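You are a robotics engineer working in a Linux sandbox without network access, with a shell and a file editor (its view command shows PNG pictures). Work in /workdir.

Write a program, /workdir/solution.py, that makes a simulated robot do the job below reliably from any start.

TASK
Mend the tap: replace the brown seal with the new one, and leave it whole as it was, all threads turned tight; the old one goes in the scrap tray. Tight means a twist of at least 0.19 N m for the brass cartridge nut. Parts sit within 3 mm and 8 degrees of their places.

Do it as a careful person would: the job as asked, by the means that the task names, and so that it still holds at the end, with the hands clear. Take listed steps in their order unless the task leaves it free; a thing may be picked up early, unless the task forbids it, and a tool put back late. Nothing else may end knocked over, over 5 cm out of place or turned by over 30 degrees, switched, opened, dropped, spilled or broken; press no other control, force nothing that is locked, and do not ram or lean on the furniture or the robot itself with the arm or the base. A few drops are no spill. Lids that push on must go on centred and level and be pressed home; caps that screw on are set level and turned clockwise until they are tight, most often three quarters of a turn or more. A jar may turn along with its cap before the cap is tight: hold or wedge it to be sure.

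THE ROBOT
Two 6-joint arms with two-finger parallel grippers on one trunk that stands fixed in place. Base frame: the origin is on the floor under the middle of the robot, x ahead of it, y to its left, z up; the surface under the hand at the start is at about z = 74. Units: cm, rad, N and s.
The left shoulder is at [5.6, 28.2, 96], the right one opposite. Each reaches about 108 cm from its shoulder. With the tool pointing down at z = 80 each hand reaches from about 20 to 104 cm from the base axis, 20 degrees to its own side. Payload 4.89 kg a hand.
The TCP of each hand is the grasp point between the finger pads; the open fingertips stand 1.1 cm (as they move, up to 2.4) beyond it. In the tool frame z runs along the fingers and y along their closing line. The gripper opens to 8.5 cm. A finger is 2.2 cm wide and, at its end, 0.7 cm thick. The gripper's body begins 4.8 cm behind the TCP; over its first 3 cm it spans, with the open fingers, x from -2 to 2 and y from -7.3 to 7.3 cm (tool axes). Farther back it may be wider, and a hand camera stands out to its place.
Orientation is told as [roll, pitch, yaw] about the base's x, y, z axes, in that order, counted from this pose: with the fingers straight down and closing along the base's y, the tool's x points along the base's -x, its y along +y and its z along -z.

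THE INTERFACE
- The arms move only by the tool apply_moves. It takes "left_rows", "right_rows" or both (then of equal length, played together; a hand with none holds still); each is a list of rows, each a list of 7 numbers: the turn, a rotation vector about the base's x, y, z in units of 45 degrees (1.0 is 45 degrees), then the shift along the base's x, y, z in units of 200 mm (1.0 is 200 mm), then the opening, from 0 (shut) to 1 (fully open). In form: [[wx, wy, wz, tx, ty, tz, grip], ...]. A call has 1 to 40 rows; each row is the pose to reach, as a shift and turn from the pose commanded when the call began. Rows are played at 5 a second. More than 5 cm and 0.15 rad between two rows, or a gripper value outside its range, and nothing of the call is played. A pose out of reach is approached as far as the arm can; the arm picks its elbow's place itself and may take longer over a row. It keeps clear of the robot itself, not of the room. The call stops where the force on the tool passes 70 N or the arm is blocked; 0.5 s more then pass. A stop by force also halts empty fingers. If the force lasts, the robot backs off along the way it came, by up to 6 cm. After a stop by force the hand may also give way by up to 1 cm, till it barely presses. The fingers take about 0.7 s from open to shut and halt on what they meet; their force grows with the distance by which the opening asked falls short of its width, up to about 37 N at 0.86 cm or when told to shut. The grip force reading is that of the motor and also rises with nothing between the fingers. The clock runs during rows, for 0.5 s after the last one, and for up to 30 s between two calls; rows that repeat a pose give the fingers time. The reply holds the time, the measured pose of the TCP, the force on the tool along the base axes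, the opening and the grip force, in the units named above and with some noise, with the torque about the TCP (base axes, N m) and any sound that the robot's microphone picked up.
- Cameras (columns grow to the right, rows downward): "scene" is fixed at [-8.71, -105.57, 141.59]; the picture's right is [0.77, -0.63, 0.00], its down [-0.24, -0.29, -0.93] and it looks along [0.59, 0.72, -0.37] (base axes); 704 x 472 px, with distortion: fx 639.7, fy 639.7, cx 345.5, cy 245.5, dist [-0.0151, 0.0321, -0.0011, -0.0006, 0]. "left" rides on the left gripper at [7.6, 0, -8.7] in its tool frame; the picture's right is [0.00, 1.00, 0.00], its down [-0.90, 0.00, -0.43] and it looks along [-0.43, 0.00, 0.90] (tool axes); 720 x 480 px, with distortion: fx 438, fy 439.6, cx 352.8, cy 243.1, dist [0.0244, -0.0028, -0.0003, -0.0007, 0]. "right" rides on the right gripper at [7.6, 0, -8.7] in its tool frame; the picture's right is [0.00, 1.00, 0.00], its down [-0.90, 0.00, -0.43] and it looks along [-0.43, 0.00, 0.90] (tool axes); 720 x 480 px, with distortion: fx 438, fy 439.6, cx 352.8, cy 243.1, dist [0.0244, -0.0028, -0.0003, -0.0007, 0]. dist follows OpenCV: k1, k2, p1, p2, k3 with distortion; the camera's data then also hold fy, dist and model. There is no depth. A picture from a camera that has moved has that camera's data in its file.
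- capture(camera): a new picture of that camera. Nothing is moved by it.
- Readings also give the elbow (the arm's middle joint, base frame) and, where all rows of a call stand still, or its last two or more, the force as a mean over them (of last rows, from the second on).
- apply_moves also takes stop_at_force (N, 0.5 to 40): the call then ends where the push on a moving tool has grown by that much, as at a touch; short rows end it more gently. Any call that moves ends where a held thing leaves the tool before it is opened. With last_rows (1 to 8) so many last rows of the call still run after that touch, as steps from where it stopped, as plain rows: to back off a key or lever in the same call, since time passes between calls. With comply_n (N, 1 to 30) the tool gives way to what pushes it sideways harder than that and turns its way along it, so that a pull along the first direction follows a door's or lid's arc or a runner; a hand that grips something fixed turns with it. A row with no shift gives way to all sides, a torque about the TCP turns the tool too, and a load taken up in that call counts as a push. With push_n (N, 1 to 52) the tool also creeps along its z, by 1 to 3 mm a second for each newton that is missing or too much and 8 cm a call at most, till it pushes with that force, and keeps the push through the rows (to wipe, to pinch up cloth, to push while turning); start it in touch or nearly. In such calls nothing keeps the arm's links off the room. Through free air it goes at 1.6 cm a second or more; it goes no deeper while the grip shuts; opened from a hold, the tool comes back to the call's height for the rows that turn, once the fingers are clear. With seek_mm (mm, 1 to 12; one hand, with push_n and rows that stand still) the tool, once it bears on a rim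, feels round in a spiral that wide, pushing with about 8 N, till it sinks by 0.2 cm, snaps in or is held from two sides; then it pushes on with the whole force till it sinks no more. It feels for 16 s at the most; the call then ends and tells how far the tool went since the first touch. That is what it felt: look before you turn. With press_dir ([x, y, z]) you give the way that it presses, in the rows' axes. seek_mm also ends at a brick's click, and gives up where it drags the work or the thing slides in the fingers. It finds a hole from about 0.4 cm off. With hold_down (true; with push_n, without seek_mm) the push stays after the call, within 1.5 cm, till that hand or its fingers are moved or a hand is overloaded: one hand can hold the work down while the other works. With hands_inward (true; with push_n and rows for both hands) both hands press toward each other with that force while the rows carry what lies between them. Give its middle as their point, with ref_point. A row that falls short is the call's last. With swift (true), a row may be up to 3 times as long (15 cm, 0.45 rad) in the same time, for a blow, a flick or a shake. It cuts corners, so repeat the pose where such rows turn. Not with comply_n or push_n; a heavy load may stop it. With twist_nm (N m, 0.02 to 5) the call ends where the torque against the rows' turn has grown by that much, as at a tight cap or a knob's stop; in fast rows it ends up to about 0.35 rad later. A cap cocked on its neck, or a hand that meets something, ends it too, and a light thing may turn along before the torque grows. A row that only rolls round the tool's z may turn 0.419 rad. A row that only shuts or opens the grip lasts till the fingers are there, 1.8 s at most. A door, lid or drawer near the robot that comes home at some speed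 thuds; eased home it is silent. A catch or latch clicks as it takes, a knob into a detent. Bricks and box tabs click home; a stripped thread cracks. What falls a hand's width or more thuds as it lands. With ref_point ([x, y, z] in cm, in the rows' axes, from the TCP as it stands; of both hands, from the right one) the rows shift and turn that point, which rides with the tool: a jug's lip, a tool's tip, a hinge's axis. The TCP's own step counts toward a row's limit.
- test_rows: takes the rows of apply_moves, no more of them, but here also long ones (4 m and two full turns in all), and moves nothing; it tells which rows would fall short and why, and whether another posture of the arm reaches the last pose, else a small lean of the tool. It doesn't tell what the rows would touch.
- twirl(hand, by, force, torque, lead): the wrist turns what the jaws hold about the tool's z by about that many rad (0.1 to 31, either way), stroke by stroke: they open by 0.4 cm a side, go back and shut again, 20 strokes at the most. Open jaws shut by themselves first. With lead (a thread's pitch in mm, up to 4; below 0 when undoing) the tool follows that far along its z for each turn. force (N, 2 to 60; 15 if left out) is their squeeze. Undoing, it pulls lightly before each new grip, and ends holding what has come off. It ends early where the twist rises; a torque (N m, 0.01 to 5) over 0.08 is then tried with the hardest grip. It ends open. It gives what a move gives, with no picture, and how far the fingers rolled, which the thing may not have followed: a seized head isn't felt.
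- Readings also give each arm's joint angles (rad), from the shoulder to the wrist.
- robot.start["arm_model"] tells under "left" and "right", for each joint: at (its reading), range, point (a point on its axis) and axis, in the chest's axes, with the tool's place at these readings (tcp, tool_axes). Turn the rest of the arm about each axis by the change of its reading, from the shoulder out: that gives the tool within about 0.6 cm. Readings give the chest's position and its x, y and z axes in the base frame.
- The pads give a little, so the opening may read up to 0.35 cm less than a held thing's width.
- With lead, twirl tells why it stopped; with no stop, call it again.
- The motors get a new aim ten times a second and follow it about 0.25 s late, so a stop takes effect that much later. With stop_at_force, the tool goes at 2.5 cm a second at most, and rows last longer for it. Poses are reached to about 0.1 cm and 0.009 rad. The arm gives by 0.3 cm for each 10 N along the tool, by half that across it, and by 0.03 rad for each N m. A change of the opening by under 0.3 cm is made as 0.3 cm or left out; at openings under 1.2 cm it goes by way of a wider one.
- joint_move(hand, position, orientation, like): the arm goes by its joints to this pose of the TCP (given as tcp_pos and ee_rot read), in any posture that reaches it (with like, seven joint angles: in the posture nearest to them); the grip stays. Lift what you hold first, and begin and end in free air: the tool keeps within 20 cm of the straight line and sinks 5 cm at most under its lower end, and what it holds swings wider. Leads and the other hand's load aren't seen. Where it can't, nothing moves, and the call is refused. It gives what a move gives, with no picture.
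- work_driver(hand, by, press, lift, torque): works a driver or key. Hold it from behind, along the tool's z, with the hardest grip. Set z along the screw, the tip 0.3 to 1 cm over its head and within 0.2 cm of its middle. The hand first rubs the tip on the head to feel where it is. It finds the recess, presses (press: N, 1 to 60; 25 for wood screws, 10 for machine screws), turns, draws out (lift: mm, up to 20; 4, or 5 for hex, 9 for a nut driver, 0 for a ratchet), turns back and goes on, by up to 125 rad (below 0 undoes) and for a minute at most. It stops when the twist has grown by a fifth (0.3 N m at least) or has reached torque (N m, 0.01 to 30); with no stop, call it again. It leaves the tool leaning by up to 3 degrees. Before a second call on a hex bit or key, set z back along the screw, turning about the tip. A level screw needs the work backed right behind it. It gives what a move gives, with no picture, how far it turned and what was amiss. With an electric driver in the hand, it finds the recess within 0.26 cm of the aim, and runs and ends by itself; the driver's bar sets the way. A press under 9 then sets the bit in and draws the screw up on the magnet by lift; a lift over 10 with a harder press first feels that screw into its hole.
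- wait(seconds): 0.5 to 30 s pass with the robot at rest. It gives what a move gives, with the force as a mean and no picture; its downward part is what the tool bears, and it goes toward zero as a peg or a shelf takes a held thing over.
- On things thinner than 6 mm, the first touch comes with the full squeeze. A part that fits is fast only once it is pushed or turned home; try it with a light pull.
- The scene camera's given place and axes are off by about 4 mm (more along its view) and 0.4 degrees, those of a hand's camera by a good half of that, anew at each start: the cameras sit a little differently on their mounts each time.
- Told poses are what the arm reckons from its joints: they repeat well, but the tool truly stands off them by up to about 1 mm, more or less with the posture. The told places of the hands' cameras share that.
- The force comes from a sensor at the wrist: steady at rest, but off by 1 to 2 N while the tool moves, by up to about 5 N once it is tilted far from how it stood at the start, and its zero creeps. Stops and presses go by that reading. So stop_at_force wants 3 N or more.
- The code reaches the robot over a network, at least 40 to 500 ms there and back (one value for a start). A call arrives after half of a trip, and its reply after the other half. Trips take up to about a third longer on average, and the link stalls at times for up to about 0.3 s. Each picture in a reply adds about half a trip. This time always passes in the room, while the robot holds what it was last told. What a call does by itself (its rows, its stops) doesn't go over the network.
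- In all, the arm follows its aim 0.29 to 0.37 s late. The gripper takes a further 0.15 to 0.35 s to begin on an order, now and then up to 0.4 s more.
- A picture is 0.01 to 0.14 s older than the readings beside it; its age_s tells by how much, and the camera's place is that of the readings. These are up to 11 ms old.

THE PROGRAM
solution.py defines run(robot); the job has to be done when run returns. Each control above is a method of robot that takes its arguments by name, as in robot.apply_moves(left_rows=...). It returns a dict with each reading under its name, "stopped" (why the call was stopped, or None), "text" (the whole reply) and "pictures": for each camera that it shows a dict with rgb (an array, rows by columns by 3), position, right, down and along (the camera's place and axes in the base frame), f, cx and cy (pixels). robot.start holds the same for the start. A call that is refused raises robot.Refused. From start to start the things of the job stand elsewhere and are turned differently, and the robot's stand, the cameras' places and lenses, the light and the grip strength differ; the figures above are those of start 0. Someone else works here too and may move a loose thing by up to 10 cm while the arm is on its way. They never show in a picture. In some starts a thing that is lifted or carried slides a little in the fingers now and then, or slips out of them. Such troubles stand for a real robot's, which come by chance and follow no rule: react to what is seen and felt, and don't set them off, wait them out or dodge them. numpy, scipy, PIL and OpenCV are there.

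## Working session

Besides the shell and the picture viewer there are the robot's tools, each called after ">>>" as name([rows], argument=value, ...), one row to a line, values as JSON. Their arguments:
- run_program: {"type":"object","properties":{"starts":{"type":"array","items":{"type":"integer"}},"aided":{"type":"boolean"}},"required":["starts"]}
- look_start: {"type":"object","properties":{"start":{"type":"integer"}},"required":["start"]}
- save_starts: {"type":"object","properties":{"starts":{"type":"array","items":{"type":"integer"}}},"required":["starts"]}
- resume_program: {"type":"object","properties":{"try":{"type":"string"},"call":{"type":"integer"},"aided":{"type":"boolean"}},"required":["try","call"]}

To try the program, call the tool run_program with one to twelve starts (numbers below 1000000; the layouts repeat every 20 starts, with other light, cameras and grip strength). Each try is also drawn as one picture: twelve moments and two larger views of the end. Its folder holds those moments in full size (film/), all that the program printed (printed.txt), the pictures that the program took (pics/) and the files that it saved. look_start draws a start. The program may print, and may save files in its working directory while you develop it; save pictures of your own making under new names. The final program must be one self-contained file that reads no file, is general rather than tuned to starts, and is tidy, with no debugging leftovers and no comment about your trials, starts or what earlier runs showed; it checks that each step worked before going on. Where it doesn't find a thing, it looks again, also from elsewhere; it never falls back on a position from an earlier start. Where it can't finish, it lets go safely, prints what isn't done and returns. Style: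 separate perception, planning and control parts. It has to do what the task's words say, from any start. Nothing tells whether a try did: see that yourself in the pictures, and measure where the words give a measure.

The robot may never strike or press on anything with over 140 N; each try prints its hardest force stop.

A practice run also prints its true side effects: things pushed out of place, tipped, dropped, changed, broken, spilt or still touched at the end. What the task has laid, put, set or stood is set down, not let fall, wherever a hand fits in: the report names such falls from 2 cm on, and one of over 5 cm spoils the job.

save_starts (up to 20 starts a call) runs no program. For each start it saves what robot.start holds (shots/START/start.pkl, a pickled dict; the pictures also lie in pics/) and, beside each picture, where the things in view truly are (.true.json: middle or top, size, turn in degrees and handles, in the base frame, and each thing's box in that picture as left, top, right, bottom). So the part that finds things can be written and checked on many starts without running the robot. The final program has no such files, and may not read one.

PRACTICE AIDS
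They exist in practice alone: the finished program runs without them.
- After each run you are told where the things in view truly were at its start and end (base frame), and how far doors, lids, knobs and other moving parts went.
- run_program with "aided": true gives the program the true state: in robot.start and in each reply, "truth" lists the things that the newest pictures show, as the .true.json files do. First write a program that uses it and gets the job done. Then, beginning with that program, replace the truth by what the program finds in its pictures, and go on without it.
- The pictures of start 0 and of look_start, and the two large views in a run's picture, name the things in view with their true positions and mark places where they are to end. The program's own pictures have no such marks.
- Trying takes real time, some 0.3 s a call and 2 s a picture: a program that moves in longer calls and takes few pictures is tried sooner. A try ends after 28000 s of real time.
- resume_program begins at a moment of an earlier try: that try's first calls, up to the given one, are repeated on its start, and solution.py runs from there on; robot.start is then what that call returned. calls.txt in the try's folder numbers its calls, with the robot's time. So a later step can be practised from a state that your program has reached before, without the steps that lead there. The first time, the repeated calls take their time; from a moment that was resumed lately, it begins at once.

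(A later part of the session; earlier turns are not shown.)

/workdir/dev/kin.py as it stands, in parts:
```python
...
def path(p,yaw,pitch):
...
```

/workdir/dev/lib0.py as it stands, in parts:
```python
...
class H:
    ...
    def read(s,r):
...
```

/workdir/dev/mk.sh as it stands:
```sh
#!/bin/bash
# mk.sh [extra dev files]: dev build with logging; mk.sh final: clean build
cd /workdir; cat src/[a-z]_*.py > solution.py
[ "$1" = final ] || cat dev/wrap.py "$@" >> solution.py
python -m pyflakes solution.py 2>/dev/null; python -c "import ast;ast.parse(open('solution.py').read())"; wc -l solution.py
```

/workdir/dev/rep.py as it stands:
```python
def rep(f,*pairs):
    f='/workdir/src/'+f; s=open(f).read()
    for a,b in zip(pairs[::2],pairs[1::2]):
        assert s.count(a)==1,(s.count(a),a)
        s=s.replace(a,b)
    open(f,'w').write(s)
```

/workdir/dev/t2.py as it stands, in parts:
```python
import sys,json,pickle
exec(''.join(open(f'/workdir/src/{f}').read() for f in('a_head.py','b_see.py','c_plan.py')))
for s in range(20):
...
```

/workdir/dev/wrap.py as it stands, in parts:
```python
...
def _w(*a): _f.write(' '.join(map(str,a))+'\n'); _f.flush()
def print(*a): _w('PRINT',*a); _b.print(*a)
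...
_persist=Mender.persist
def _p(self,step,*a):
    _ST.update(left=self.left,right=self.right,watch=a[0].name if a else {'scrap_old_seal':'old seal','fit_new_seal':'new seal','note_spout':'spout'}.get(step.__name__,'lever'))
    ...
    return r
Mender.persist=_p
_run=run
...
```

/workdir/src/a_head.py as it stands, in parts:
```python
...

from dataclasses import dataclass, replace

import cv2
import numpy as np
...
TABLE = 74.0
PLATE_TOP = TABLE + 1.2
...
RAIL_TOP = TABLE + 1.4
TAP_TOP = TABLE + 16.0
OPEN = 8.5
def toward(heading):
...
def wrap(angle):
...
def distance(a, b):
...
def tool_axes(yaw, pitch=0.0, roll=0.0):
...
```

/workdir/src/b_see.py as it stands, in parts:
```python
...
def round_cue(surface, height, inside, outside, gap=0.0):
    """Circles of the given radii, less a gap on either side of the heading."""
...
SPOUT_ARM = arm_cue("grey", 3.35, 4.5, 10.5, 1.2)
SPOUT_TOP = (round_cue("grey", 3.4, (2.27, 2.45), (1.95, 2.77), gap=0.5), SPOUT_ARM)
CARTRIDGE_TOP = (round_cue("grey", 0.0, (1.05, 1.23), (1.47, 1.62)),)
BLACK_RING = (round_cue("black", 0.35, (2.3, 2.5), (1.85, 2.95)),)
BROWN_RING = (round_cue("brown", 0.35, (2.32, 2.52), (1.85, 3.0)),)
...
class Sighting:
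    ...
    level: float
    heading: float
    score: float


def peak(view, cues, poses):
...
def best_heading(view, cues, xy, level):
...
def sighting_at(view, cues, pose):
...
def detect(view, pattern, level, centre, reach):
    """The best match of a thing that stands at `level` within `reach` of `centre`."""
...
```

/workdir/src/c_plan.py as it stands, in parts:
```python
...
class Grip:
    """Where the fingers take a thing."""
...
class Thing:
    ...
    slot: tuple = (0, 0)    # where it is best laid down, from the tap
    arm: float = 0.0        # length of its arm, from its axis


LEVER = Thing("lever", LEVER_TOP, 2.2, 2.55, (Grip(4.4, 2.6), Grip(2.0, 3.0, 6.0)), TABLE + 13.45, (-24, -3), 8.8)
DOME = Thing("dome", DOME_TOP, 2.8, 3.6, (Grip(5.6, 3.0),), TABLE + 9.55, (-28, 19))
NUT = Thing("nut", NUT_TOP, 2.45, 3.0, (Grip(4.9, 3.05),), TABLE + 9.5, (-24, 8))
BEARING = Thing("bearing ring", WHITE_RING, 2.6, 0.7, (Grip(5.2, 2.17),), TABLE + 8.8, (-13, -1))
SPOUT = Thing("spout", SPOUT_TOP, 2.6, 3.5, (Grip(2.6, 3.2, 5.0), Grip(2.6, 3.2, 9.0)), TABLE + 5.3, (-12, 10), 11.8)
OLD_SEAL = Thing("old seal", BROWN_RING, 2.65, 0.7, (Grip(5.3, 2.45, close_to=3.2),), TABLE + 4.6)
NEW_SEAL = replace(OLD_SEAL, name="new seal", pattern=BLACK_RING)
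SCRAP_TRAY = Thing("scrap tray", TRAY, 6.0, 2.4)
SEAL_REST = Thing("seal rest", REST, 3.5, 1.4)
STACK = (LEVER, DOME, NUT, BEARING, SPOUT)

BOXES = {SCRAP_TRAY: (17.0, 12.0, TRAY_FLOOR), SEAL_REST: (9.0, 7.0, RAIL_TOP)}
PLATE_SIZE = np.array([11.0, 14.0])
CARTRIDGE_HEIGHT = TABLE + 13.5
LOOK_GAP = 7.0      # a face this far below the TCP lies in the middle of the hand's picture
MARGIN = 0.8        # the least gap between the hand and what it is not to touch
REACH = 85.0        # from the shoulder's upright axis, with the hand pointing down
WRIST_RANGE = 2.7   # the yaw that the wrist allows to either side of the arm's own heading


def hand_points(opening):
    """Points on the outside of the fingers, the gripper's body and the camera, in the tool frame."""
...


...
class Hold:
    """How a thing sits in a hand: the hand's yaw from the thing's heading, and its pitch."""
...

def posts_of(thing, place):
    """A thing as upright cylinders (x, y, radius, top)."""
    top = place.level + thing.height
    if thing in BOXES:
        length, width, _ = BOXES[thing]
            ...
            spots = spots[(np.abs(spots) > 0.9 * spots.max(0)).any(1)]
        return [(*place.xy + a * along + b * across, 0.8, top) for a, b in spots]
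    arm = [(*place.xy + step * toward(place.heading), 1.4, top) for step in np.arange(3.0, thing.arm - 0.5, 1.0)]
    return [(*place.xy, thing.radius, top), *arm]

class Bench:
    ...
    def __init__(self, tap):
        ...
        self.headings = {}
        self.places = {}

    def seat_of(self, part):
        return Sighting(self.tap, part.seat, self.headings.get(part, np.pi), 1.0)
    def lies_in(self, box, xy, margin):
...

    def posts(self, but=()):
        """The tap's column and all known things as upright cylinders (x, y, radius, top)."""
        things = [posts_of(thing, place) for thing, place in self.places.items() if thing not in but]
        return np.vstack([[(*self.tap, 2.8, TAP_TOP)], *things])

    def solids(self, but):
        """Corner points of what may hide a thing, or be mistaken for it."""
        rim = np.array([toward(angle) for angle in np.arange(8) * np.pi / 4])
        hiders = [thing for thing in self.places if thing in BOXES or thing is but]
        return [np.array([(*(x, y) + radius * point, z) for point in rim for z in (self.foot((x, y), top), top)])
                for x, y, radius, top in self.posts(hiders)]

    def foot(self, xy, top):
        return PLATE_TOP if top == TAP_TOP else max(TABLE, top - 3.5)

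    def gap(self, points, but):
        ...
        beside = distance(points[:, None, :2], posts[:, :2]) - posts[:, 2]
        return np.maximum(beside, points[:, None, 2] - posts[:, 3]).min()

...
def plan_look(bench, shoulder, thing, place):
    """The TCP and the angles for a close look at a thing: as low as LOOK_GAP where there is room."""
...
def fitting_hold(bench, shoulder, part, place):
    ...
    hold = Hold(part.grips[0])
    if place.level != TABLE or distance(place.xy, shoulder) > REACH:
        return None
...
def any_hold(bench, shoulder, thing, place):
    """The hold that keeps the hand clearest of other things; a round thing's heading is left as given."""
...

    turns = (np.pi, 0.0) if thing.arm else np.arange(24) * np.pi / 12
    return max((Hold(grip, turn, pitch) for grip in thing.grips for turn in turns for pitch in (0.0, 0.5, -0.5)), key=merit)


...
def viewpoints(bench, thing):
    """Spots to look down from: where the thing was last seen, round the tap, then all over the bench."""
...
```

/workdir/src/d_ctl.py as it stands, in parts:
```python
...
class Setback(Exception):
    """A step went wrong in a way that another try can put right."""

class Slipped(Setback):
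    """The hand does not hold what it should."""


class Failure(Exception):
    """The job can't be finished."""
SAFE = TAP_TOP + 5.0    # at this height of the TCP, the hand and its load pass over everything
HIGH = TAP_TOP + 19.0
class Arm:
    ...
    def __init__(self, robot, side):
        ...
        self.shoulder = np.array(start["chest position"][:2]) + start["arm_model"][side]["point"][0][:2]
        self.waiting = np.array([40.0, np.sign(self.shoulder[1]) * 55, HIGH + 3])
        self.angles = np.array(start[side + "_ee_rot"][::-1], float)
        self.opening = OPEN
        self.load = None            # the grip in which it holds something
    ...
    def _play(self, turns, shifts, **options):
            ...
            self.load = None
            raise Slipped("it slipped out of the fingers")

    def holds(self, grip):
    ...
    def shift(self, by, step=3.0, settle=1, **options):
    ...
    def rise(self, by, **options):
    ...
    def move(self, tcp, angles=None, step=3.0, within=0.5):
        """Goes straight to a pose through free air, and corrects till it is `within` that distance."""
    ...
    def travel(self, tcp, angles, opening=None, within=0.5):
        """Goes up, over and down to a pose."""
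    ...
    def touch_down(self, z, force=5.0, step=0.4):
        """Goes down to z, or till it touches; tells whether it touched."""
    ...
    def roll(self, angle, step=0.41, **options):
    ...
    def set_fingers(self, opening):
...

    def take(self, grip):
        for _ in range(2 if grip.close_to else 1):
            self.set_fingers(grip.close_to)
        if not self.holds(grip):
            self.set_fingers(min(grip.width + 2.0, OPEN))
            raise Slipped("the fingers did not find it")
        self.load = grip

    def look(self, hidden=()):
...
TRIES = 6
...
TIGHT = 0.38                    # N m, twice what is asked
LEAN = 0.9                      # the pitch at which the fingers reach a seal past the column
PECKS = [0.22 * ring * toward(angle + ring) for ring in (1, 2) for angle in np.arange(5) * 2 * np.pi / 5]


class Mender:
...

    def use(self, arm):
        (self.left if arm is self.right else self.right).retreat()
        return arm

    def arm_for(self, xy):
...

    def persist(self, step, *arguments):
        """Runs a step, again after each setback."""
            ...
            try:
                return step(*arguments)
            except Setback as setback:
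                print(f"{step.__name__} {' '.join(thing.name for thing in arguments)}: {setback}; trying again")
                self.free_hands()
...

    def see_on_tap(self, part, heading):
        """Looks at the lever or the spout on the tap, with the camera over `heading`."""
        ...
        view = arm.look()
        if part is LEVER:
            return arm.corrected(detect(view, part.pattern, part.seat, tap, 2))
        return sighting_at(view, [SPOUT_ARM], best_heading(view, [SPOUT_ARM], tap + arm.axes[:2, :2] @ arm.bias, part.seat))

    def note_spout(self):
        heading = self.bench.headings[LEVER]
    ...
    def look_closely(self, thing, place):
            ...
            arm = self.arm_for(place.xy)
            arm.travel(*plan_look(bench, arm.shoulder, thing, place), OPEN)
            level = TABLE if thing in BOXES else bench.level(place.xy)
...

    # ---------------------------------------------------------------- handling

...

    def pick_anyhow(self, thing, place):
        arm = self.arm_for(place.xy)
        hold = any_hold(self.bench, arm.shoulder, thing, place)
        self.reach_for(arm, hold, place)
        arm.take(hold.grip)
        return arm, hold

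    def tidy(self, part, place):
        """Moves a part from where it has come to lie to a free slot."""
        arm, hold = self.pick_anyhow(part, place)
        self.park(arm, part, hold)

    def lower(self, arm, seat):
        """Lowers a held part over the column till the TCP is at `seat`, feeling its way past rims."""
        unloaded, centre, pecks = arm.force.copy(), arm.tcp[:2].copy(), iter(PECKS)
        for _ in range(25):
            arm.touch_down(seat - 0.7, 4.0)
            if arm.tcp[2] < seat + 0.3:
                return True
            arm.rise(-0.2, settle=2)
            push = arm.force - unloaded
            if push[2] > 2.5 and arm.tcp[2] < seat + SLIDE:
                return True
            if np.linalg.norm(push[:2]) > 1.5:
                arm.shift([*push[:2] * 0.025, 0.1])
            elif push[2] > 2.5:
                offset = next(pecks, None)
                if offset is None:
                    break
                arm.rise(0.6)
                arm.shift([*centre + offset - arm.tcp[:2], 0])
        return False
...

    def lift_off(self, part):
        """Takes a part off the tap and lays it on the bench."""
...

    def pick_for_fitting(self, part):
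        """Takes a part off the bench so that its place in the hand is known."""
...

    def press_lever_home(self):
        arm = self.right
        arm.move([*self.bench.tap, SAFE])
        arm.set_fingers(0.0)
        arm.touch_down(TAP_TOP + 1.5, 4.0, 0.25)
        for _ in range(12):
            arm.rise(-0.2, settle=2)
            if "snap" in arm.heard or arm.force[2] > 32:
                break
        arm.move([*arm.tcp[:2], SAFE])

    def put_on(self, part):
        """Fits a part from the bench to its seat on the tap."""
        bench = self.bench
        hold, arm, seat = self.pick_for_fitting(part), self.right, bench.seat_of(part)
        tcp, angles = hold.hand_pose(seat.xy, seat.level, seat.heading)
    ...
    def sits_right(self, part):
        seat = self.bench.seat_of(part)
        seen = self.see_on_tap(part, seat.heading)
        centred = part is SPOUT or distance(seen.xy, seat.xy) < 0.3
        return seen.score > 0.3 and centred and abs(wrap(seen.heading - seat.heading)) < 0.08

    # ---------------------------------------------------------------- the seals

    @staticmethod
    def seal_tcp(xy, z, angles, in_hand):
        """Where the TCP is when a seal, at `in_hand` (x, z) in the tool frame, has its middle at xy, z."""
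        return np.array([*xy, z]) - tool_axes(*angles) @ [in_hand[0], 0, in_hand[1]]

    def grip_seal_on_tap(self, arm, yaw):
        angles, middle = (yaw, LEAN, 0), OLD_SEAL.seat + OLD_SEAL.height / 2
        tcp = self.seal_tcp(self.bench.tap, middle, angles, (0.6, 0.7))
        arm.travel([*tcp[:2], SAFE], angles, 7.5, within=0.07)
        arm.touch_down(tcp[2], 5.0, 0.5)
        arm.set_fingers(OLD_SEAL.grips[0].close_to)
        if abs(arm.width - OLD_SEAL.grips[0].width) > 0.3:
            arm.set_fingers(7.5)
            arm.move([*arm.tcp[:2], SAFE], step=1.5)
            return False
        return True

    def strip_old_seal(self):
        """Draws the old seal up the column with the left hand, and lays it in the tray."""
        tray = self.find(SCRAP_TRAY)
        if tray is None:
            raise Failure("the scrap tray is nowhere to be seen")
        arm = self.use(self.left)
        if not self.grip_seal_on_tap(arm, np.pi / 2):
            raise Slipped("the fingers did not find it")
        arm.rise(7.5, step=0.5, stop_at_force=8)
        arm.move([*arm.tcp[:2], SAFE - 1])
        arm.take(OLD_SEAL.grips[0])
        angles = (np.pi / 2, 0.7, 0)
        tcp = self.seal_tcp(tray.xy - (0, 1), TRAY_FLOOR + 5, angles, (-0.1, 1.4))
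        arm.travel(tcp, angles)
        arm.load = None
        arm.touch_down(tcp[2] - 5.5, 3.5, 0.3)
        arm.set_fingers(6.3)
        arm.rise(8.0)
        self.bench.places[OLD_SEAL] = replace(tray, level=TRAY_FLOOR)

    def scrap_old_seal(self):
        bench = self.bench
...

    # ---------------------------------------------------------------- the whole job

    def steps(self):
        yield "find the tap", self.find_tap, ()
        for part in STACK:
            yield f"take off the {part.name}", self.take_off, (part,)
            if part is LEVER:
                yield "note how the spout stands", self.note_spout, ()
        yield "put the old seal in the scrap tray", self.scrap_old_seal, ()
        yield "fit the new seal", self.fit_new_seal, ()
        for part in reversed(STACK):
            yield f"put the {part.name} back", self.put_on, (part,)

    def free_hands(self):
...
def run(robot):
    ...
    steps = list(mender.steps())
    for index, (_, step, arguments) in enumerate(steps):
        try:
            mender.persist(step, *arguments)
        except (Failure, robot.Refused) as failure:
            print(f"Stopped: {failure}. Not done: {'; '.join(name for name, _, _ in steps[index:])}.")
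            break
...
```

View /workdir/pics/a.png

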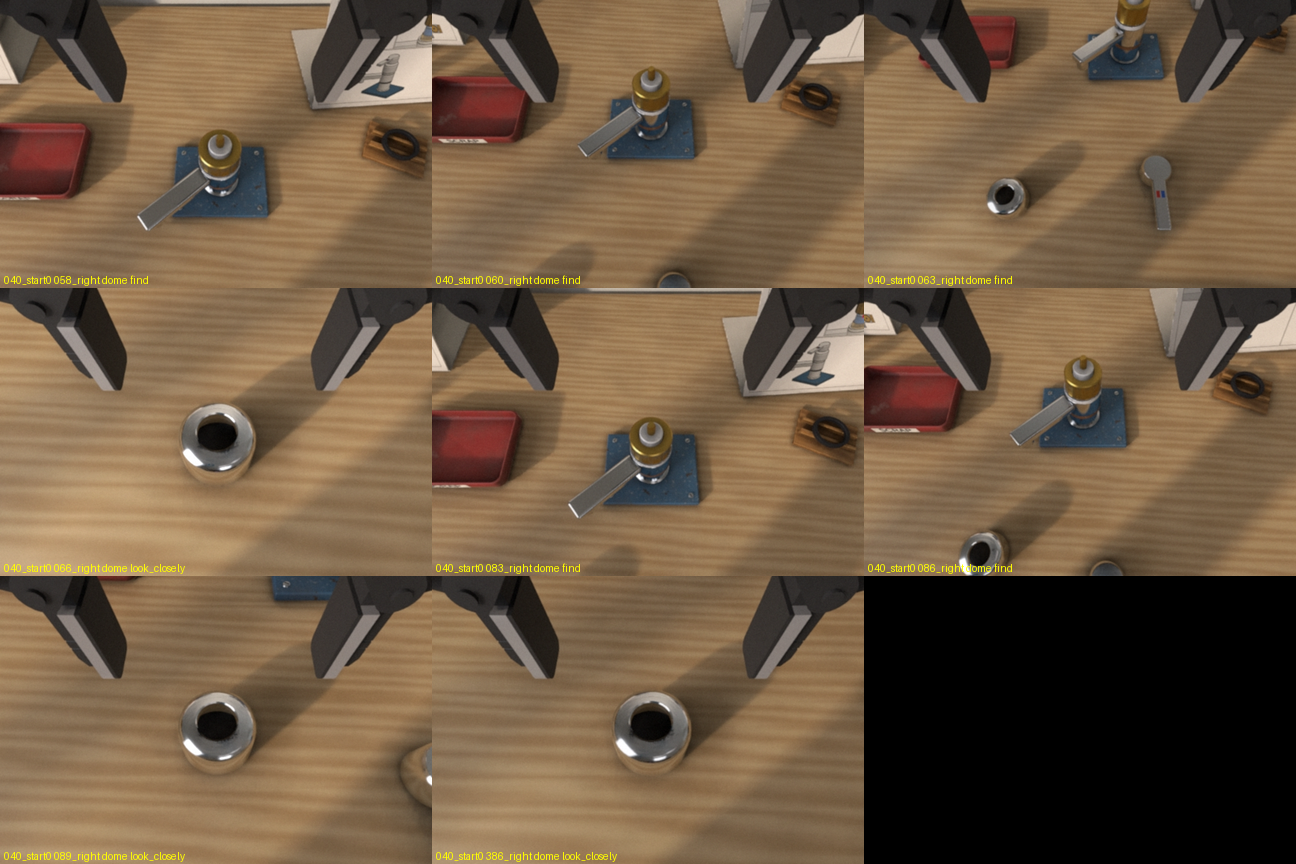

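```bash
cd /workdir && cp -r src dev/src_v1 && grep -h -A12 'STEP take_off lever' runs/040_start[12]/log.txt | grep lift_off | cut -c1-140; python - <<'E'
import sys; sys.path.insert(0,'dev')
from rep import rep
rep('a_head.py','TAP_TOP = TABLE + 16.0','THREAD_TOP = TABLE + 10.5\nTAP_TOP = TABLE + 16.0')
rep('b_see.py','CARTRIDGE_TOP = (round_cue("grey", 0.0, (1.05, 1.23), (1.47, 1.62)),)\n','',
'''    heading: float
    score: float
''','''    heading: float
    score: float
    fallen: object = None   # for a part that is not upright: the form in which it lies
''')
rep('c_plan.py','''    arm: float = 0.0        # length of its arm, from its axis
''','''    arm: float = 0.0        # length of its arm, from its axis
    roll: float = 0.0       # how far it has rolled over, about its heading
''',
'''BOXES = {''','''# Where a thing may hang on the column short of its seat.
PERCHES = {DOME: NUT.seat + NUT.height, BEARING: THREAD_TOP, SPOUT: THREAD_TOP, OLD_SEAL: THREAD_TOP, NEW_SEAL: THREAD_TOP}

# The forms in which a part may lie after a fall.
FALLEN = {}

BOXES = {''',
'CARTRIDGE_HEIGHT = TABLE + 13.5\n','MEETING = np.array([42.0, 0.0, TAP_TOP + 14])   # where a part passes from hand to hand\n',
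'''        self.places = {}
''','''        self.places = {}
        self.handled = set()    # the things that may have left their seats
''',
'''    def posts(self, but=()):
        """The tap's column and all known things as upright cylinders (x, y, radius, top)."""
        things = [posts_of(thing, place) for thing, place in self.places.items() if thing not in but]
        return np.vstack([[(*self.tap, 2.8, TAP_TOP)], *things])
''','''    def levels_on_tap(self, thing):
        """The heights at which a thing may be on the column, from the top down."""
        return [PERCHES[thing], thing.seat] if thing in self.handled and thing in PERCHES else [thing.seat]

    def posts(self, but):
        """The tap's column and the known things as upright cylinders (x, y, radius, bottom, top)."""
        things = [posts_of(thing, place) for thing, place in self.places.items() if thing not in but]
        return np.vstack([[(*self.tap, 2.8, PLATE_TOP, TAP_TOP)], *things])
''',
'''        hiders = [thing for thing in self.places if thing in BOXES or thing is but]
        return [np.array([(*(x, y) + radius * point, z) for point in rim for z in (self.foot((x, y), top), top)])
                for x, y, radius, top in self.posts(hiders)]

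    def foot(self, xy, top):
        return PLATE_TOP if top == TAP_TOP else max(TABLE, top - 3.5)
''','''        return [np.array([(*(x, y) + radius * point, z) for point in rim for z in heights])
                for x, y, radius, *heights in self.posts([*BOXES, but])]
''',
'points[:, None, 2] - posts[:, 3]','points[:, None, 2] - posts[:, 4]',
'''(x, y, radius, top)."""
    top = place.level + thing.height
''','''(x, y, radius, bottom, top)."""
    heights = (place.level, place.level + thing.height)
''','b * across, 0.8, top)','b * across, 0.8, *heights)','toward(place.heading), 1.4, top)','toward(place.heading), 1.4, *heights)','thing.radius, top), *arm]','thing.radius, *heights), *arm]',
'''    turns = (np.pi, 0.0) if thing.arm else np.arange(24) * np.pi / 12
    return max((Hold(grip, turn, pitch) for grip in thing.grips for turn in turns for pitch in (0.0, 0.5, -0.5)), key=merit)
''','''    turns = (np.pi, 0.0) if thing.arm else (np.pi / 2, -np.pi / 2) if 0 < thing.roll < np.pi else np.arange(24) * np.pi / 12
    pitches = (0.0,) if thing.roll else (0.0, 0.5, -0.5)
    return max((Hold(grip, turn, pitch) for grip in thing.grips for turn in turns for pitch in pitches), key=merit)


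def plan_handover(part, form, hold, side):
    """How a fallen part passes to the other hand, which is to hold it upright; `side` is 1 from the left hand.

    Each hand leans by half of the part's roll. The giver holds it by its arm, or crosswise if it has none.
    Gives the giver's pose, the taker's pose and the taker's hold.
    """
    lean = form.roll / 2
    taken = Hold(Grip(2 * part.radius, min(part.height, 3.0)), hold.turn if part.arm else np.pi)
    giving = (0, 0, -side * lean) if part.arm else (side * np.pi / 2, lean, 0)
    poses = [(MEETING + [grip.reach * np.cos(hold.turn), 0, 0] - tool_axes(*angles)[:, 2] * (grip.height - height / 2), angles)
             for grip, height, angles in ((hold.grip, form.height, giving), (taken.grip, part.height, (0, 0, side * lean)))]
    return *poses, taken
''')
s=open('src/d_ctl.py').read()
a=s.index('    def see_on_tap'); b=s.index('    # ---------------------------------------------------------------- handling')
s=s[:a]+'''    def see_on_tap(self, part, level):
        """Looks at the lever or the spout on the tap, from straight over its arm; None if it is not there."""
        arm, tap = self.use(self.right), self.bench.tap
        heading = self.bench.headings.get(part, self.bench.headings[LEVER])
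        for _ in range(5):
            arm.travel([*tap, TAP_TOP + LOOK_GAP], (heading + np.pi, 0, 0), OPEN)
            view = arm.look()
            if part is LEVER:
                seen = arm.corrected(detect(view, part.pattern, level, tap, 2))
            else:
                pose = best_heading(view, [SPOUT_ARM], tap + arm.axes[:2, :2] @ arm.bias, level)
                seen = arm.corrected(sighting_at(view, [SPOUT_ARM], pose))
            if seen.score > SURE and abs(wrap(seen.heading - heading)) < 0.1:
                return seen
            heading = seen.heading if seen.score > 0.3 else heading - 1.25
        return None

    def note_spout(self):
        spout = self.see_on_tap(SPOUT, SPOUT.seat)
        if spout is None:
            raise Setback("the spout can't be made out")
        self.bench.headings[SPOUT] = spout.heading
        self.bench.places[SPOUT] = spout

    def look_closely(self, thing, place):
        """Follows a thing till a close look agrees with the one before it."""
        bench = self.bench
        for _ in range(5):
            arm = self.arm_for(place.xy)
            arm.travel(*plan_look(bench, arm.shoulder, place.fallen or thing, place, thing), OPEN)
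            level = TABLE if thing in BOXES else bench.level(place.xy)
            latest = arm.corrected(recognise(arm.look(bench.solids(thing)), thing, level, place.xy, 11))
            if latest.score < SURE:
                return None
            agrees = distance(latest.xy, place.xy) < 0.7 and (not thing.arm or abs(wrap(latest.heading - place.heading)) < 0.2)
            place = bench.places[thing] = latest
            if agrees:
                return place
        return None

    def find(self, thing):
        """Where a thing lies on the bench, or None."""
        bench = self.bench
        if thing in bench.places and (place := self.look_closely(thing, bench.places[thing])):
            return place
        for spot in viewpoints(bench, thing):
            arm = self.arm_for(spot)
            arm.travel([*spot, HIGH - 4], (0, 0, 0), OPEN)
            view = arm.look(bench.solids(thing))
            guess = recognise(view, thing, TABLE + (0 if thing in BOXES else 0.5), spot + (4, 0), 24)
            within_bench = np.all(np.abs(guess.xy - bench.tap + (10, 0)) < (34, 44))
            if guess.score > 0.35 and within_bench and (place := self.look_closely(thing, guess)):
                return place
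        bench.places.pop(thing, None)
        return None

'''+s[b:]
s=s.replace("plan_look(bench, arm.shoulder, place.fallen or thing, place, thing)","plan_look(bench, arm.shoulder, thing, place)")
a=s.index('    def pick_anyhow'); b=s.index('    def lower(')
s=s[:a]+'''    def pick_anyhow(self, thing, place):
        arm = self.arm_for(place.xy)
        self.bench.places.pop(thing, None)
        hold = any_hold(self.bench, arm.shoulder, place.fallen or thing, place)
        self.reach_for(arm, hold, place)
        arm.take(hold.grip)
        return arm, hold

    def hand_over(self, giver, part, form, hold):
        """Passes a fallen part to the other hand, which takes it from its upper side."""
        taker = self.other(giver)
        giving, (tcp, angles), taken = plan_handover(part, form, hold, np.sign(giver.shoulder[1]))
        giver.travel(giving[0], (giving[1][0], 0, 0))
        giver.move(*giving, within=0.15)
        taker.travel(tcp - 10 * tool_axes(*angles)[:, 2], angles, OPEN)
        taker.move(tcp, step=1.5, within=0.15)
        giver.load = None
        taker.take(taken.grip)
        giver.set_fingers(hold.opening)
        giver.shift(-10 * giver.axes[:, 2], step=1.5)
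        giver.retreat()
        return taker, taken

    def tidy(self, part, place):
        """Moves a part from where it has come to lie to a free slot, turning it over if it has fallen."""
        arm, hold = self.pick_anyhow(part, place)
        if place.fallen:
            arm, hold = self.hand_over(arm, part, place.fallen, hold)
        self.park(arm, part, hold)

'''+s[b:]
a=s.index('    def lift_off'); b=s.index('    def pick_for_fitting')
s=s[:a]+'''    def grip_on_tap(self, part):
        """Takes hold of a part on the tap, whether it is on its seat or hangs above it."""
        bench, arm, hold = self.bench, self.use(self.right), Hold(part.grips[0])
        for level in bench.levels_on_tap(part):
            place = self.see_on_tap(part, level) if part.arm else bench.seat_of(part)
            if place:
                self.reach_for(arm, hold, replace(place, xy=bench.tap, level=level))
                if arm.try_to_take(hold.grip):
                    bench.handled.add(part)
                    bench.places.pop(part, None)
                    return hold
        raise Setback("it is not on the tap")

    def lift_off(self, part):
        """Takes a part off the tap and lays it on the bench."""
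        arm, untouched = self.right, part not in self.bench.handled
        hold = self.grip_on_tap(part)
        if part is NUT:
            if untouched:
                self.feel_axis()
            self.unscrew()
        else:
            arm.rise(2.0, step=0.3)
        arm.move([*arm.tcp[:2], SAFE], step=1.5)
        self.park(arm, part, hold)

    def take_off(self, part):
        """Gets a part into a slot on the bench: from the tap, or from wherever a slip has left it."""
        place = self.find(part) if part in self.bench.handled else None
        if place:
            self.tidy(part, place)
        else:
            self.lift_off(part)

'''+s[b:]
a=s.index('    def press_lever_home'); b=s.index('    def put_on')
s=s[:a]+'''    def press_lever_home(self):
        """Presses on the lever's hub till it snaps on or sinks; tells whether it did."""
        arm, home = self.right, False
        arm.set_fingers(0.0)
        arm.move([*self.bench.tap, SAFE])
        unloaded = arm.force[2]
        arm.touch_down(TAP_TOP + 1.5, 4.0, 0.25)
        touched = arm.tcp[2]
        while not home and arm.force[2] - unloaded < 32 and arm.tcp[2] > TAP_TOP + 1.0:
            arm.rise(-0.2, settle=2)
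            home = "snap" in arm.heard or (arm.force[2] - unloaded > 25 and arm.tcp[2] < touched - 0.1)
        arm.move([*arm.tcp[:2], SAFE])
        return home

'''+s[b:]
a=s.index('    # ---------------------------------------------------------------- the seals'); b=s.index('    # ---------------------------------------------------------------- the whole job')
s=s[:a]+'''    # ---------------------------------------------------------------- the seals

    def grip_seal_on_tap(self, arm, seal):
        """Takes a seal that is round the column, leaning past it; gives the seal's level, or None."""
        for level in self.bench.levels_on_tap(seal):
            tcp, angles = leaning_pose(self.bench.tap, level, arm.outward, ON_COLUMN)
            arm.travel([*tcp[:2], SAFE], angles, 7.5, within=0.07)
            arm.touch_down(tcp[2], 5.0, 0.5)
            arm.set_fingers(seal.grips[0].close_to)
            if abs(arm.width - seal.grips[0].width) < 0.3:
                self.bench.handled.add(seal)
                return level
            arm.set_fingers(7.5)
            arm.move([*arm.tcp[:2], SAFE], step=1.5)
        return None

    def carry_seal_off(self, arm, seal, place, yaw):
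        """Draws the seal in the fingers up the column and lays it down."""
        arm.rise(SAFE - 7.5 - arm.tcp[2], step=0.5, stop_at_force=8)
        arm.move([*arm.tcp[:2], SAFE])
        arm.take(seal.grips[0])
        tcp, angles = leaning_pose(place.xy, place.level + 4.5, yaw, AT_THE_TIPS, 0.7)
        arm.travel(tcp, angles)
        arm.load = None
        arm.touch_down(tcp[2] - 5.3, 3.5, 0.3)
        arm.set_fingers(6.3)
        arm.rise(8.0)
        self.bench.places[seal] = place

    def find_box(self, box):
        """The middle of the tray's floor, or of the rest's rails."""
        place = self.find(box)
        if place is None:
            raise Failure(f"the {box.name} is nowhere to be seen")
        return replace(place, level=BOXES[box][2])

    def scrap_old_seal(self):
        """Gets the old seal into the tray: from the column, or from wherever a slip has left it."""
        bench = self.bench
        for _ in range(TRIES):
            tray = self.find_box(SCRAP_TRAY)
            place = self.find(OLD_SEAL) if OLD_SEAL in bench.handled else None
            if place is None:
                arm = self.use(self.left)
                if self.grip_seal_on_tap(arm, OLD_SEAL) is None:
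                    raise Setback("it is neither on the bench nor on the column")
                self.carry_seal_off(arm, OLD_SEAL, replace(tray, xy=tray.xy - (0, 1)), arm.outward)
            elif bench.lies_in(SCRAP_TRAY, place.xy, OLD_SEAL.radius):
                return
            else:
                self.move_seal(OLD_SEAL, place, tray)
        raise Failure("the old seal does not get into the tray")

    def move_seal(self, seal, place, goal):
        """Takes a seal off the bench to a goal, or to a slot from where the other arm can go on."""
        arm, hold = self.pick_anyhow(seal, place)
        if distance(goal.xy, arm.shoulder) > REACH + 5:
            self.park(arm, seal, hold)
        else:
            self.lay_down(arm, hold, replace(goal, heading=goal.heading - hold.turn))
            self.bench.places[seal] = goal

    def pick_new_seal(self):
        """Takes the new seal from its rest with a leaning hand; False if it is on its seat already."""
        bench = self.bench
        for _ in range(TRIES):
            rest = self.find_box(SEAL_REST)
            yaw = max(wrap(rest.heading + np.array([0, np.pi])), key=lambda way: toward(way) @ (rest.xy - bench.tap))
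            bench.places.setdefault(NEW_SEAL, rest)
            place = self.find(NEW_SEAL)
            if place is None:
                arm = self.use(self.right)
                level = self.grip_seal_on_tap(arm, NEW_SEAL)
                if level is None:
                    raise Setback("it is neither on the bench nor on the column")
                if level == NEW_SEAL.seat:
                    return False
                self.carry_seal_off(arm, NEW_SEAL, rest, yaw)
            elif distance(place.xy, rest.xy) > 1.5:
                self.move_seal(NEW_SEAL, place, replace(rest, heading=yaw))
            else:
                break
        else:
            raise Failure("the new seal does not get on its rest")
        arm = self.use(self.right)
        tcp, angles = leaning_pose(place.xy, rest.level, yaw, AT_THE_TIPS)
        arm.travel(tcp + [0, 0, 4.5], angles, 7.0, within=0.07)
        arm.touch_down(tcp[2], 4.0)
        arm.take(NEW_SEAL.grips[0])
        bench.handled.add(NEW_SEAL)
        bench.places.pop(NEW_SEAL)
        arm.rise(1.5, step=0.3)
        return True

    def centre_by_touch(self, arm):
        """Centres the held seal, by touching the cartridge with its inside from four sides."""
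        for way in np.eye(3)[[0, 1]]:
            middle, touches = arm.tcp.copy(), []
            for sign in (1, -1):
                arm.shift(sign * 1.1 * way, step=0.07, stop_at_force=3.5)
                touches.append(arm.tcp @ way)
                arm.move(middle)
            arm.move(middle + (np.mean(touches) - middle @ way) * way, within=0.03)

    def fit_new_seal(self):
        arm, tap = self.right, self.bench.tap
        if self.pick_new_seal():
            tcp, angles = leaning_pose(tap, TAP_TOP + 0.3, arm.outward, AT_THE_TIPS)
            arm.travel([*tcp[:2], SAFE], angles)
            arm.move(tcp, within=0.1)
            arm.rise(-2.6, step=1.3, settle=4)      # briskly over the cartridge, which springs the seal round again
            arm.move(leaning_pose(tap, THREAD_TOP + 0.7, arm.outward, AT_THE_TIPS)[0], step=0.5)
            self.centre_by_touch(arm)
            seat = leaning_pose(tap, NEW_SEAL.seat, arm.outward, AT_THE_TIPS)[0][2] - 0.1
            if not self.lower(arm, seat, 8) or abs(arm.width - NEW_SEAL.grips[0].width) > 0.3:
                self.carry_seal_off(arm, NEW_SEAL, replace(self.bench.places[SEAL_REST], level=RAIL_TOP), arm.outward)
                raise Setback("it did not go down the column")
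        arm.set_fingers(6.5)
        arm.move([*arm.tcp[:2], SAFE])

'''+s[b:]
open('src/d_ctl.py','w').write(s)
rep('c_plan.py','''def posts_of(''','''def leaning_pose(xy, level, yaw, in_hand, pitch=LEAN):
    """The TCP and the angles for a level seal at xy, with its middle at `in_hand` in the tool frame."""
    angles = (yaw, pitch, 0)
    return np.array([*xy, level + OLD_SEAL.height / 2]) - tool_axes(*angles) @ in_hand, angles


def posts_of(''','''WRIST_RANGE =''','''LEAN = 0.9          # the pitch at which the fingers reach a seal past the column
ON_COLUMN, AT_THE_TIPS = (0.6, 0, 0.7), (-0.33, 0, 1.5)     # where a seal sits between leaning fingers
WRIST_RANGE =''',
'''def hand_points(''','''def recognise(view, thing, level, centre, reach):
    """The best match of a thing, upright or fallen."""
    upright = detect(view, thing.pattern, level, centre, reach)
    fallen = [replace(detect(view, form.pattern, level, centre, reach), fallen=form) for form in FALLEN.get(thing, ())]
    return max([upright, *fallen], key=lambda sighting: sighting.score)


def hand_points(''',
'if place.level != TABLE or','if place.fallen or place.level != TABLE or',
'(Grip(5.3, 2.45, close_to=3.2),), TABLE + 4.6)\nNEW_SEAL = replace(OLD_SEAL, name="new seal", pattern=BLACK_RING)','(Grip(5.3, 2.45, close_to=3.2),), TABLE + 4.6, (-20, 23))\nNEW_SEAL = replace(OLD_SEAL, name="new seal", pattern=BLACK_RING, slot=(-18, -14))')
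rep('d_ctl.py','LEAN = 0.9                      # the pitch at which the fingers reach a seal past the column\n','',
'''        self.waiting = np.array([40.0, np.sign(self.shoulder[1]) * 55, HIGH + 3])
''','''        self.waiting = np.array([40.0, np.sign(self.shoulder[1]) * 55, HIGH + 3])
        self.outward = np.sign(self.shoulder[1]) * np.pi / 2    # the heading to the arm's own side
''',
'''    def take(self, grip):
        for _ in range(2 if grip.close_to else 1):
            self.set_fingers(grip.close_to)
        if not self.holds(grip):
            self.set_fingers(min(grip.width + 2.0, OPEN))
            raise Slipped("the fingers did not find it")
        self.load = grip
''','''    def try_to_take(self, grip):
        """Shuts the fingers; opens them again unless they meet what the grip expects."""
        for _ in range(2 if grip.close_to else 1):
            self.set_fingers(grip.close_to)
        if self.holds(grip):
            self.load = grip
        else:
            self.set_fingers(min(grip.width + 2.0, OPEN))
        return self.load is not None

    def take(self, grip):
        if not self.try_to_take(grip):
            raise Setback("the fingers did not find it")
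''',
'''class Slipped(Setback):
    """The hand does not hold what it should."""


''','','raise Slipped("it slipped','raise Setback("it slipped',
'''    def use(self, arm):
        (self.left if arm is self.right else self.right).retreat()
        return arm
''','''    def other(self, arm):
        return self.left if arm is self.right else self.right

    def use(self, arm):
        self.other(arm).retreat()
        return arm
''',
'''    def persist(self, step, *arguments):''','''    def persist(self, name, step):''',
'return step(*arguments)','return step()',
'''print(f"{step.__name__} {' '.join(thing.name for thing in arguments)}: {setback}; trying again")''','''print(f"Trying again to {name}: {setback}.")''',
'def lower(self, arm, seat):','def lower(self, arm, seat, patience=25):','for _ in range(25):','for _ in range(patience):',
'''        if part is LEVER:
            self.press_lever_home()
        if part.arm and not self.sits_right(part):
            self.take_off(part)
''','''        if (part is LEVER and not self.press_lever_home()) or (part.arm and not self.sits_right(part)):
            self.lift_off(part)
''',
'''        seen = self.see_on_tap(part, seat.heading)
        centred = part is SPOUT or distance(seen.xy, seat.xy) < 0.3
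        return seen.score > 0.3 and centred and abs(wrap(seen.heading - seat.heading)) < 0.08
''','''        seen = self.see_on_tap(part, seat.level)
        return seen is not None and distance(seen.xy, seat.xy) < 0.3 and abs(wrap(seen.heading - seat.heading)) < 0.08
''',
'''        yield "find the tap", self.find_tap, ()
        for part in STACK:
            yield f"take off the {part.name}", self.take_off, (part,)
            if part is LEVER:
                yield "note how the spout stands", self.note_spout, ()
        yield "put the old seal in the scrap tray", self.scrap_old_seal, ()
        yield "fit the new seal", self.fit_new_seal, ()
        for part in reversed(STACK):
            yield f"put the {part.name} back", self.put_on, (part,)
''','''        yield "find the tap", self.find_tap
        for part in STACK:
            yield f"take off the {part.name}", partial(self.take_off, part)
            if part is LEVER:
                yield "note how the spout stands", self.note_spout
        yield "put the old seal in the scrap tray", self.scrap_old_seal
        yield "fit the new seal", self.fit_new_seal
        for part in reversed(STACK):
            yield f"put back the {part.name}", partial(self.put_on, part)
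''',
'''    for index, (_, step, arguments) in enumerate(steps):
        try:
            mender.persist(step, *arguments)''','''    for index, (name, step) in enumerate(steps):
        try:
            mender.persist(name, step)''','for name, _, _ in steps','for name, _ in steps')
rep('a_head.py','from dataclasses import dataclass, replace\n','from dataclasses import dataclass, replace\nfrom functools import partial\n')
s=open('dev/wrap.py').read()
a=s.index('def _p(self'); b=s.index('Mender.persist=_p')
s=s[:a]+'''def _p(self,name,step):
    _ST.update(left=self.left,right=self.right,watch=([k for k in ('old seal','new seal','lever','dome','nut','bearing ring','spout') if k in name]+['lever'])[0])
    _w('STEP',name); r=_persist(self,name,step); b=self.bench
    _w('STATE',repr(dict(n=self.right.robot.n,tap=b.tap.round(3).tolist(),bias=self.right.bias.round(3).tolist(),headings={k.name:round(float(v),4) for k,v in b.headings.items()},handled=[k.name for k in b.handled],places={k.name:(v.xy.round(2).tolist(),float(v.level),round(float(v.heading),3)) for k,v in b.places.items()},angles=[a.angles.round(3).tolist() for a in (self.left,self.right)])))
    return r
'''+s[b:]
open('dev/wrap.py','w').write(s)
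E
dev/mk.sh
```

```text
13 LOOK take_off>lift_off>see_on_tap
19 R lift_off 37.9 p[67.96, -5.93, 90.06] e[-0.01, 0.0, 0.0] f[0.0, -0.8, -0.1] tz0.0 a0.0 w4.41 g38.6 [68.0, -6.0, 88.7] T0 Y-180 in[-0.05,
20 R lift_off 40.3 p[67.98, -5.91, 92.07] e[-0.01, 0.0, 0.0] f[-0.2, -0.5, -1.3] tz-0.01 a0.0 w4.41 g38.4 [68.0, -6.0, 90.7] T0 Y-180 in[-0.
21 R lift_off 41.8 p[68.0, -5.91, 95.01] e[0.0, 0.0, 0.0] f[0.2, -0.6, -1.0] tz-0.01 a0.0 w4.41 g38.4 [68.0, -6.0, 93.7] T1 Y-180 in[0.0, -0
13 LOOK take_off>lift_off>see_on_tap
16 R lift_off 37.3 p[67.95, -0.94, 90.09] e[-0.0, -0.0, -0.0] f[-0.8, -2.5, 0.5] tz0.01 a0.0 w4.4 g30.0 [68.0, -1.0, 88.7] T0 Y-180 in[-0.05
17 R lift_off 40.0 p[67.91, -0.91, 92.07] e[-0.0, -0.0, -0.0] f[-0.3, 0.0, -0.9] tz0.02 a0.0 w4.4 g30.6 [68.0, -0.9, 90.7] T0 Y-180 in[-0.09
18 R lift_off 41.7 p[67.95, -0.93, 95.01] e[0.0, 0.0, 0.0] f[-0.2, 0.1, -1.1] tz-0.01 a0.0 w4.4 g30.7 [68.0, -0.9, 93.7] T0 Y-180 in[-0.05, 
1171 solution.py
```

>>> run_program(starts=[7,9,11,12], aided=true)

```text
start 7: the program ran to its end; ended at 812 s after 345 calls; force stops 0; side effects: none; picture: runs/041_start7/film.png
truly, at the start (base frame, cm): new seal middle [61.0, -12.2, 75.7], turned -58.0 degrees; chrome spout middle [65.0, 12.6, 81.0], turned -140.0 degrees; white bearing ring middle [68.0, 9.0, 83.2], turned -90.0 degrees; chrome dome middle [68.0, 9.0, 85.4], turned -90.0 degrees; tap lever middle [64.7, 9.0, 88.7], turned -90.0 degrees; brown seal middle [68.0, 9.0, 79.0], turned -90.0 degrees; scrap tray top [71.0, 39.0, 74.4], turned -90.0 degrees; scrap tray middle [71.0, 39.0, 75.2], turned -90.0 degrees; flow meter middle [61.2, 65.9, 79.3], turned -90.0 degrees; brass air vent middle [67.6, 65.9, 79.1], turned -90.0 degrees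; seal rest middle [61.0, -12.2, 74.7], turned -58.0 degrees
truly, at the end (base frame, cm): new seal middle [68.0, 9.0, 79.0], turned -91.0 degrees; chrome spout middle [65.0, 12.6, 81.0], turned -141.0 degrees; chrome dome middle [68.0, 8.9, 85.4], turned -90.0 degrees; tap lever middle [64.7, 9.0, 88.7], turned -90.0 degrees; brown seal middle [71.1, 37.9, 74.7], turned -89.0 degrees; scrap tray top [71.0, 39.0, 74.4], turned -90.0 degrees; flow meter middle [61.2, 65.9, 79.3], turned -90.0 degrees; flow meter middle [61.2, 72.5, 79.3], turned -90.0 degrees; brass air vent middle [67.6, 65.9, 79.1], turned -90.0 degrees
The tap is mended and the old seal lies in the scrap tray.

start 9: the program ran to its end; ended at 871 s after 416 calls; force stops 0; side effects: none; picture: runs/041_start9/film.png
truly, at the start (base frame, cm): new seal middle [66.4, -29.7, 75.7], turned -87.0 degrees; chrome spout middle [60.0, 2.6, 81.0], turned -140.0 degrees; white bearing ring middle [63.0, -1.0, 83.2], turned -90.0 degrees; chrome dome middle [63.0, -1.0, 85.4], turned -90.0 degrees; tap lever middle [59.7, -1.0, 88.7], turned -90.0 degrees; brown seal middle [63.0, -1.0, 79.0], turned -90.0 degrees; scrap tray top [66.0, 29.0, 74.4], turned -90.0 degrees; tap leaflet middle [82.7, -25.7, 87.3], turned -93.0 degrees; seal rest middle [66.4, -29.7, 74.7], turned -87.0 degrees; scrap tray middle [66.0, 29.0, 75.2], turned -90.0 degrees; flow meter middle [56.2, 55.9, 79.3], turned -90.0 degrees; brass air vent middle [62.6, 55.9, 79.1], turned -90.0 degrees
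truly, at the end (base frame, cm): new seal middle [63.0, -1.1, 79.0], turned -87.0 degrees; chrome spout middle [60.1, 2.6, 81.0], turned -141.0 degrees; chrome dome middle [63.0, -1.0, 85.3], turned -90.0 degrees; tap lever middle [59.7, -0.9, 88.7], turned -91.0 degrees; brown seal middle [66.2, 27.7, 74.7], turned -89.0 degrees; scrap tray top [66.0, 29.0, 74.4], turned -90.0 degrees; flow meter middle [56.2, 55.9, 79.3], turned -90.0 degrees; flow meter middle [56.2, 62.5, 79.3], turned -90.0 degrees; brass air vent middle [62.6, 55.9, 79.1], turned -90.0 degrees; brass air vent middle [62.6, 62.5, 79.1], turned -90.0 degrees; parts block middle [62.5, 62.5, 75.3], turned -90.0 degrees; dial thermometer middle [69.2, 58.5, 77.8], turned -90.0 degrees
Trying again to take off the nut: it slipped out of the fingers.
The tap is mended and the old seal lies in the scrap tray.

start 11: the program ran to its end; ended at 748 s after 368 calls; force stops 0; side effects: none; picture: runs/041_start11/film.png
truly, at the start (base frame, cm): new seal middle [57.6, -28.2, 75.7], turned -73.0 degrees; chrome spout middle [60.0, 2.6, 81.0], turned -140.0 degrees; white bearing ring middle [63.0, -1.0, 83.2], turned -90.0 degrees; chrome dome middle [63.0, -1.0, 85.4], turned -90.0 degrees; tap lever middle [59.7, -1.0, 88.7], turned -90.0 degrees; brown seal middle [63.0, -1.0, 79.0], turned -90.0 degrees; scrap tray top [66.0, 29.0, 74.4], turned -90.0 degrees; scrap tray middle [66.0, 29.0, 75.2], turned -90.0 degrees; seal rest middle [57.6, -28.2, 74.7], turned -73.0 degrees; brass air vent middle [62.6, 55.9, 79.1], turned -90.0 degrees; flow meter middle [56.2, 55.9, 79.3], turned -90.0 degrees; dial thermometer middle [69.2, 58.5, 77.8], turned -90.0 degrees
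truly, at the end (base frame, cm): chrome spout middle [60.1, 2.6, 81.0], turned -141.0 degrees; chrome dome middle [63.0, -1.0, 85.3], turned -90.0 degrees; tap lever middle [59.7, -0.9, 88.7], turned -91.0 degrees; brown seal middle [66.4, 28.1, 74.7], turned -90.0 degrees; scrap tray top [66.0, 29.0, 74.4], turned -90.0 degrees; brass air vent middle [62.6, 55.9, 79.1], turned -90.0 degrees; parts block middle [62.5, 62.5, 75.3], turned -90.0 degrees; dial thermometer middle [69.2, 58.5, 77.8], turned -90.0 degrees
Trying again to put back the spout: it slipped out of the fingers.
The tap is mended and the old seal lies in the scrap tray.

start 12: the program ran to its end; ended at 716 s after 342 calls; force stops 0; side effects: none; picture: runs/041_start12/film.png
truly, at the start (base frame, cm): new seal middle [76.2, -34.0, 75.7], turned -121.0 degrees; chrome spout middle [70.0, -2.4, 81.0], turned -140.0 degrees; white bearing ring middle [73.0, -6.0, 83.2], turned -90.0 degrees; chrome dome middle [73.0, -6.0, 85.4], turned -90.0 degrees; tap lever middle [69.7, -6.0, 88.7], turned -90.0 degrees; brown seal middle [73.0, -6.0, 79.0], turned -90.0 degrees; scrap tray top [76.0, 24.0, 74.4], turned -90.0 degrees; scrap tray middle [76.0, 24.0, 75.2], turned -90.0 degrees
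truly, at the end (base frame, cm): new seal middle [73.0, -6.0, 79.0], turned -89.0 degrees; chrome spout middle [70.1, -2.4, 81.0], turned -141.0 degrees; white bearing ring middle [73.0, -6.0, 83.2], turned -90.0 degrees; chrome dome middle [73.0, -6.0, 85.4], turned -90.0 degrees; tap lever middle [69.7, -5.9, 88.7], turned -91.0 degrees; brown seal middle [76.1, 22.4, 74.7], turned -90.0 degrees; scrap tray top [76.0, 24.0, 74.4], turned -90.0 degrees
The tap is mended and the old seal lies in the scrap tray.
```

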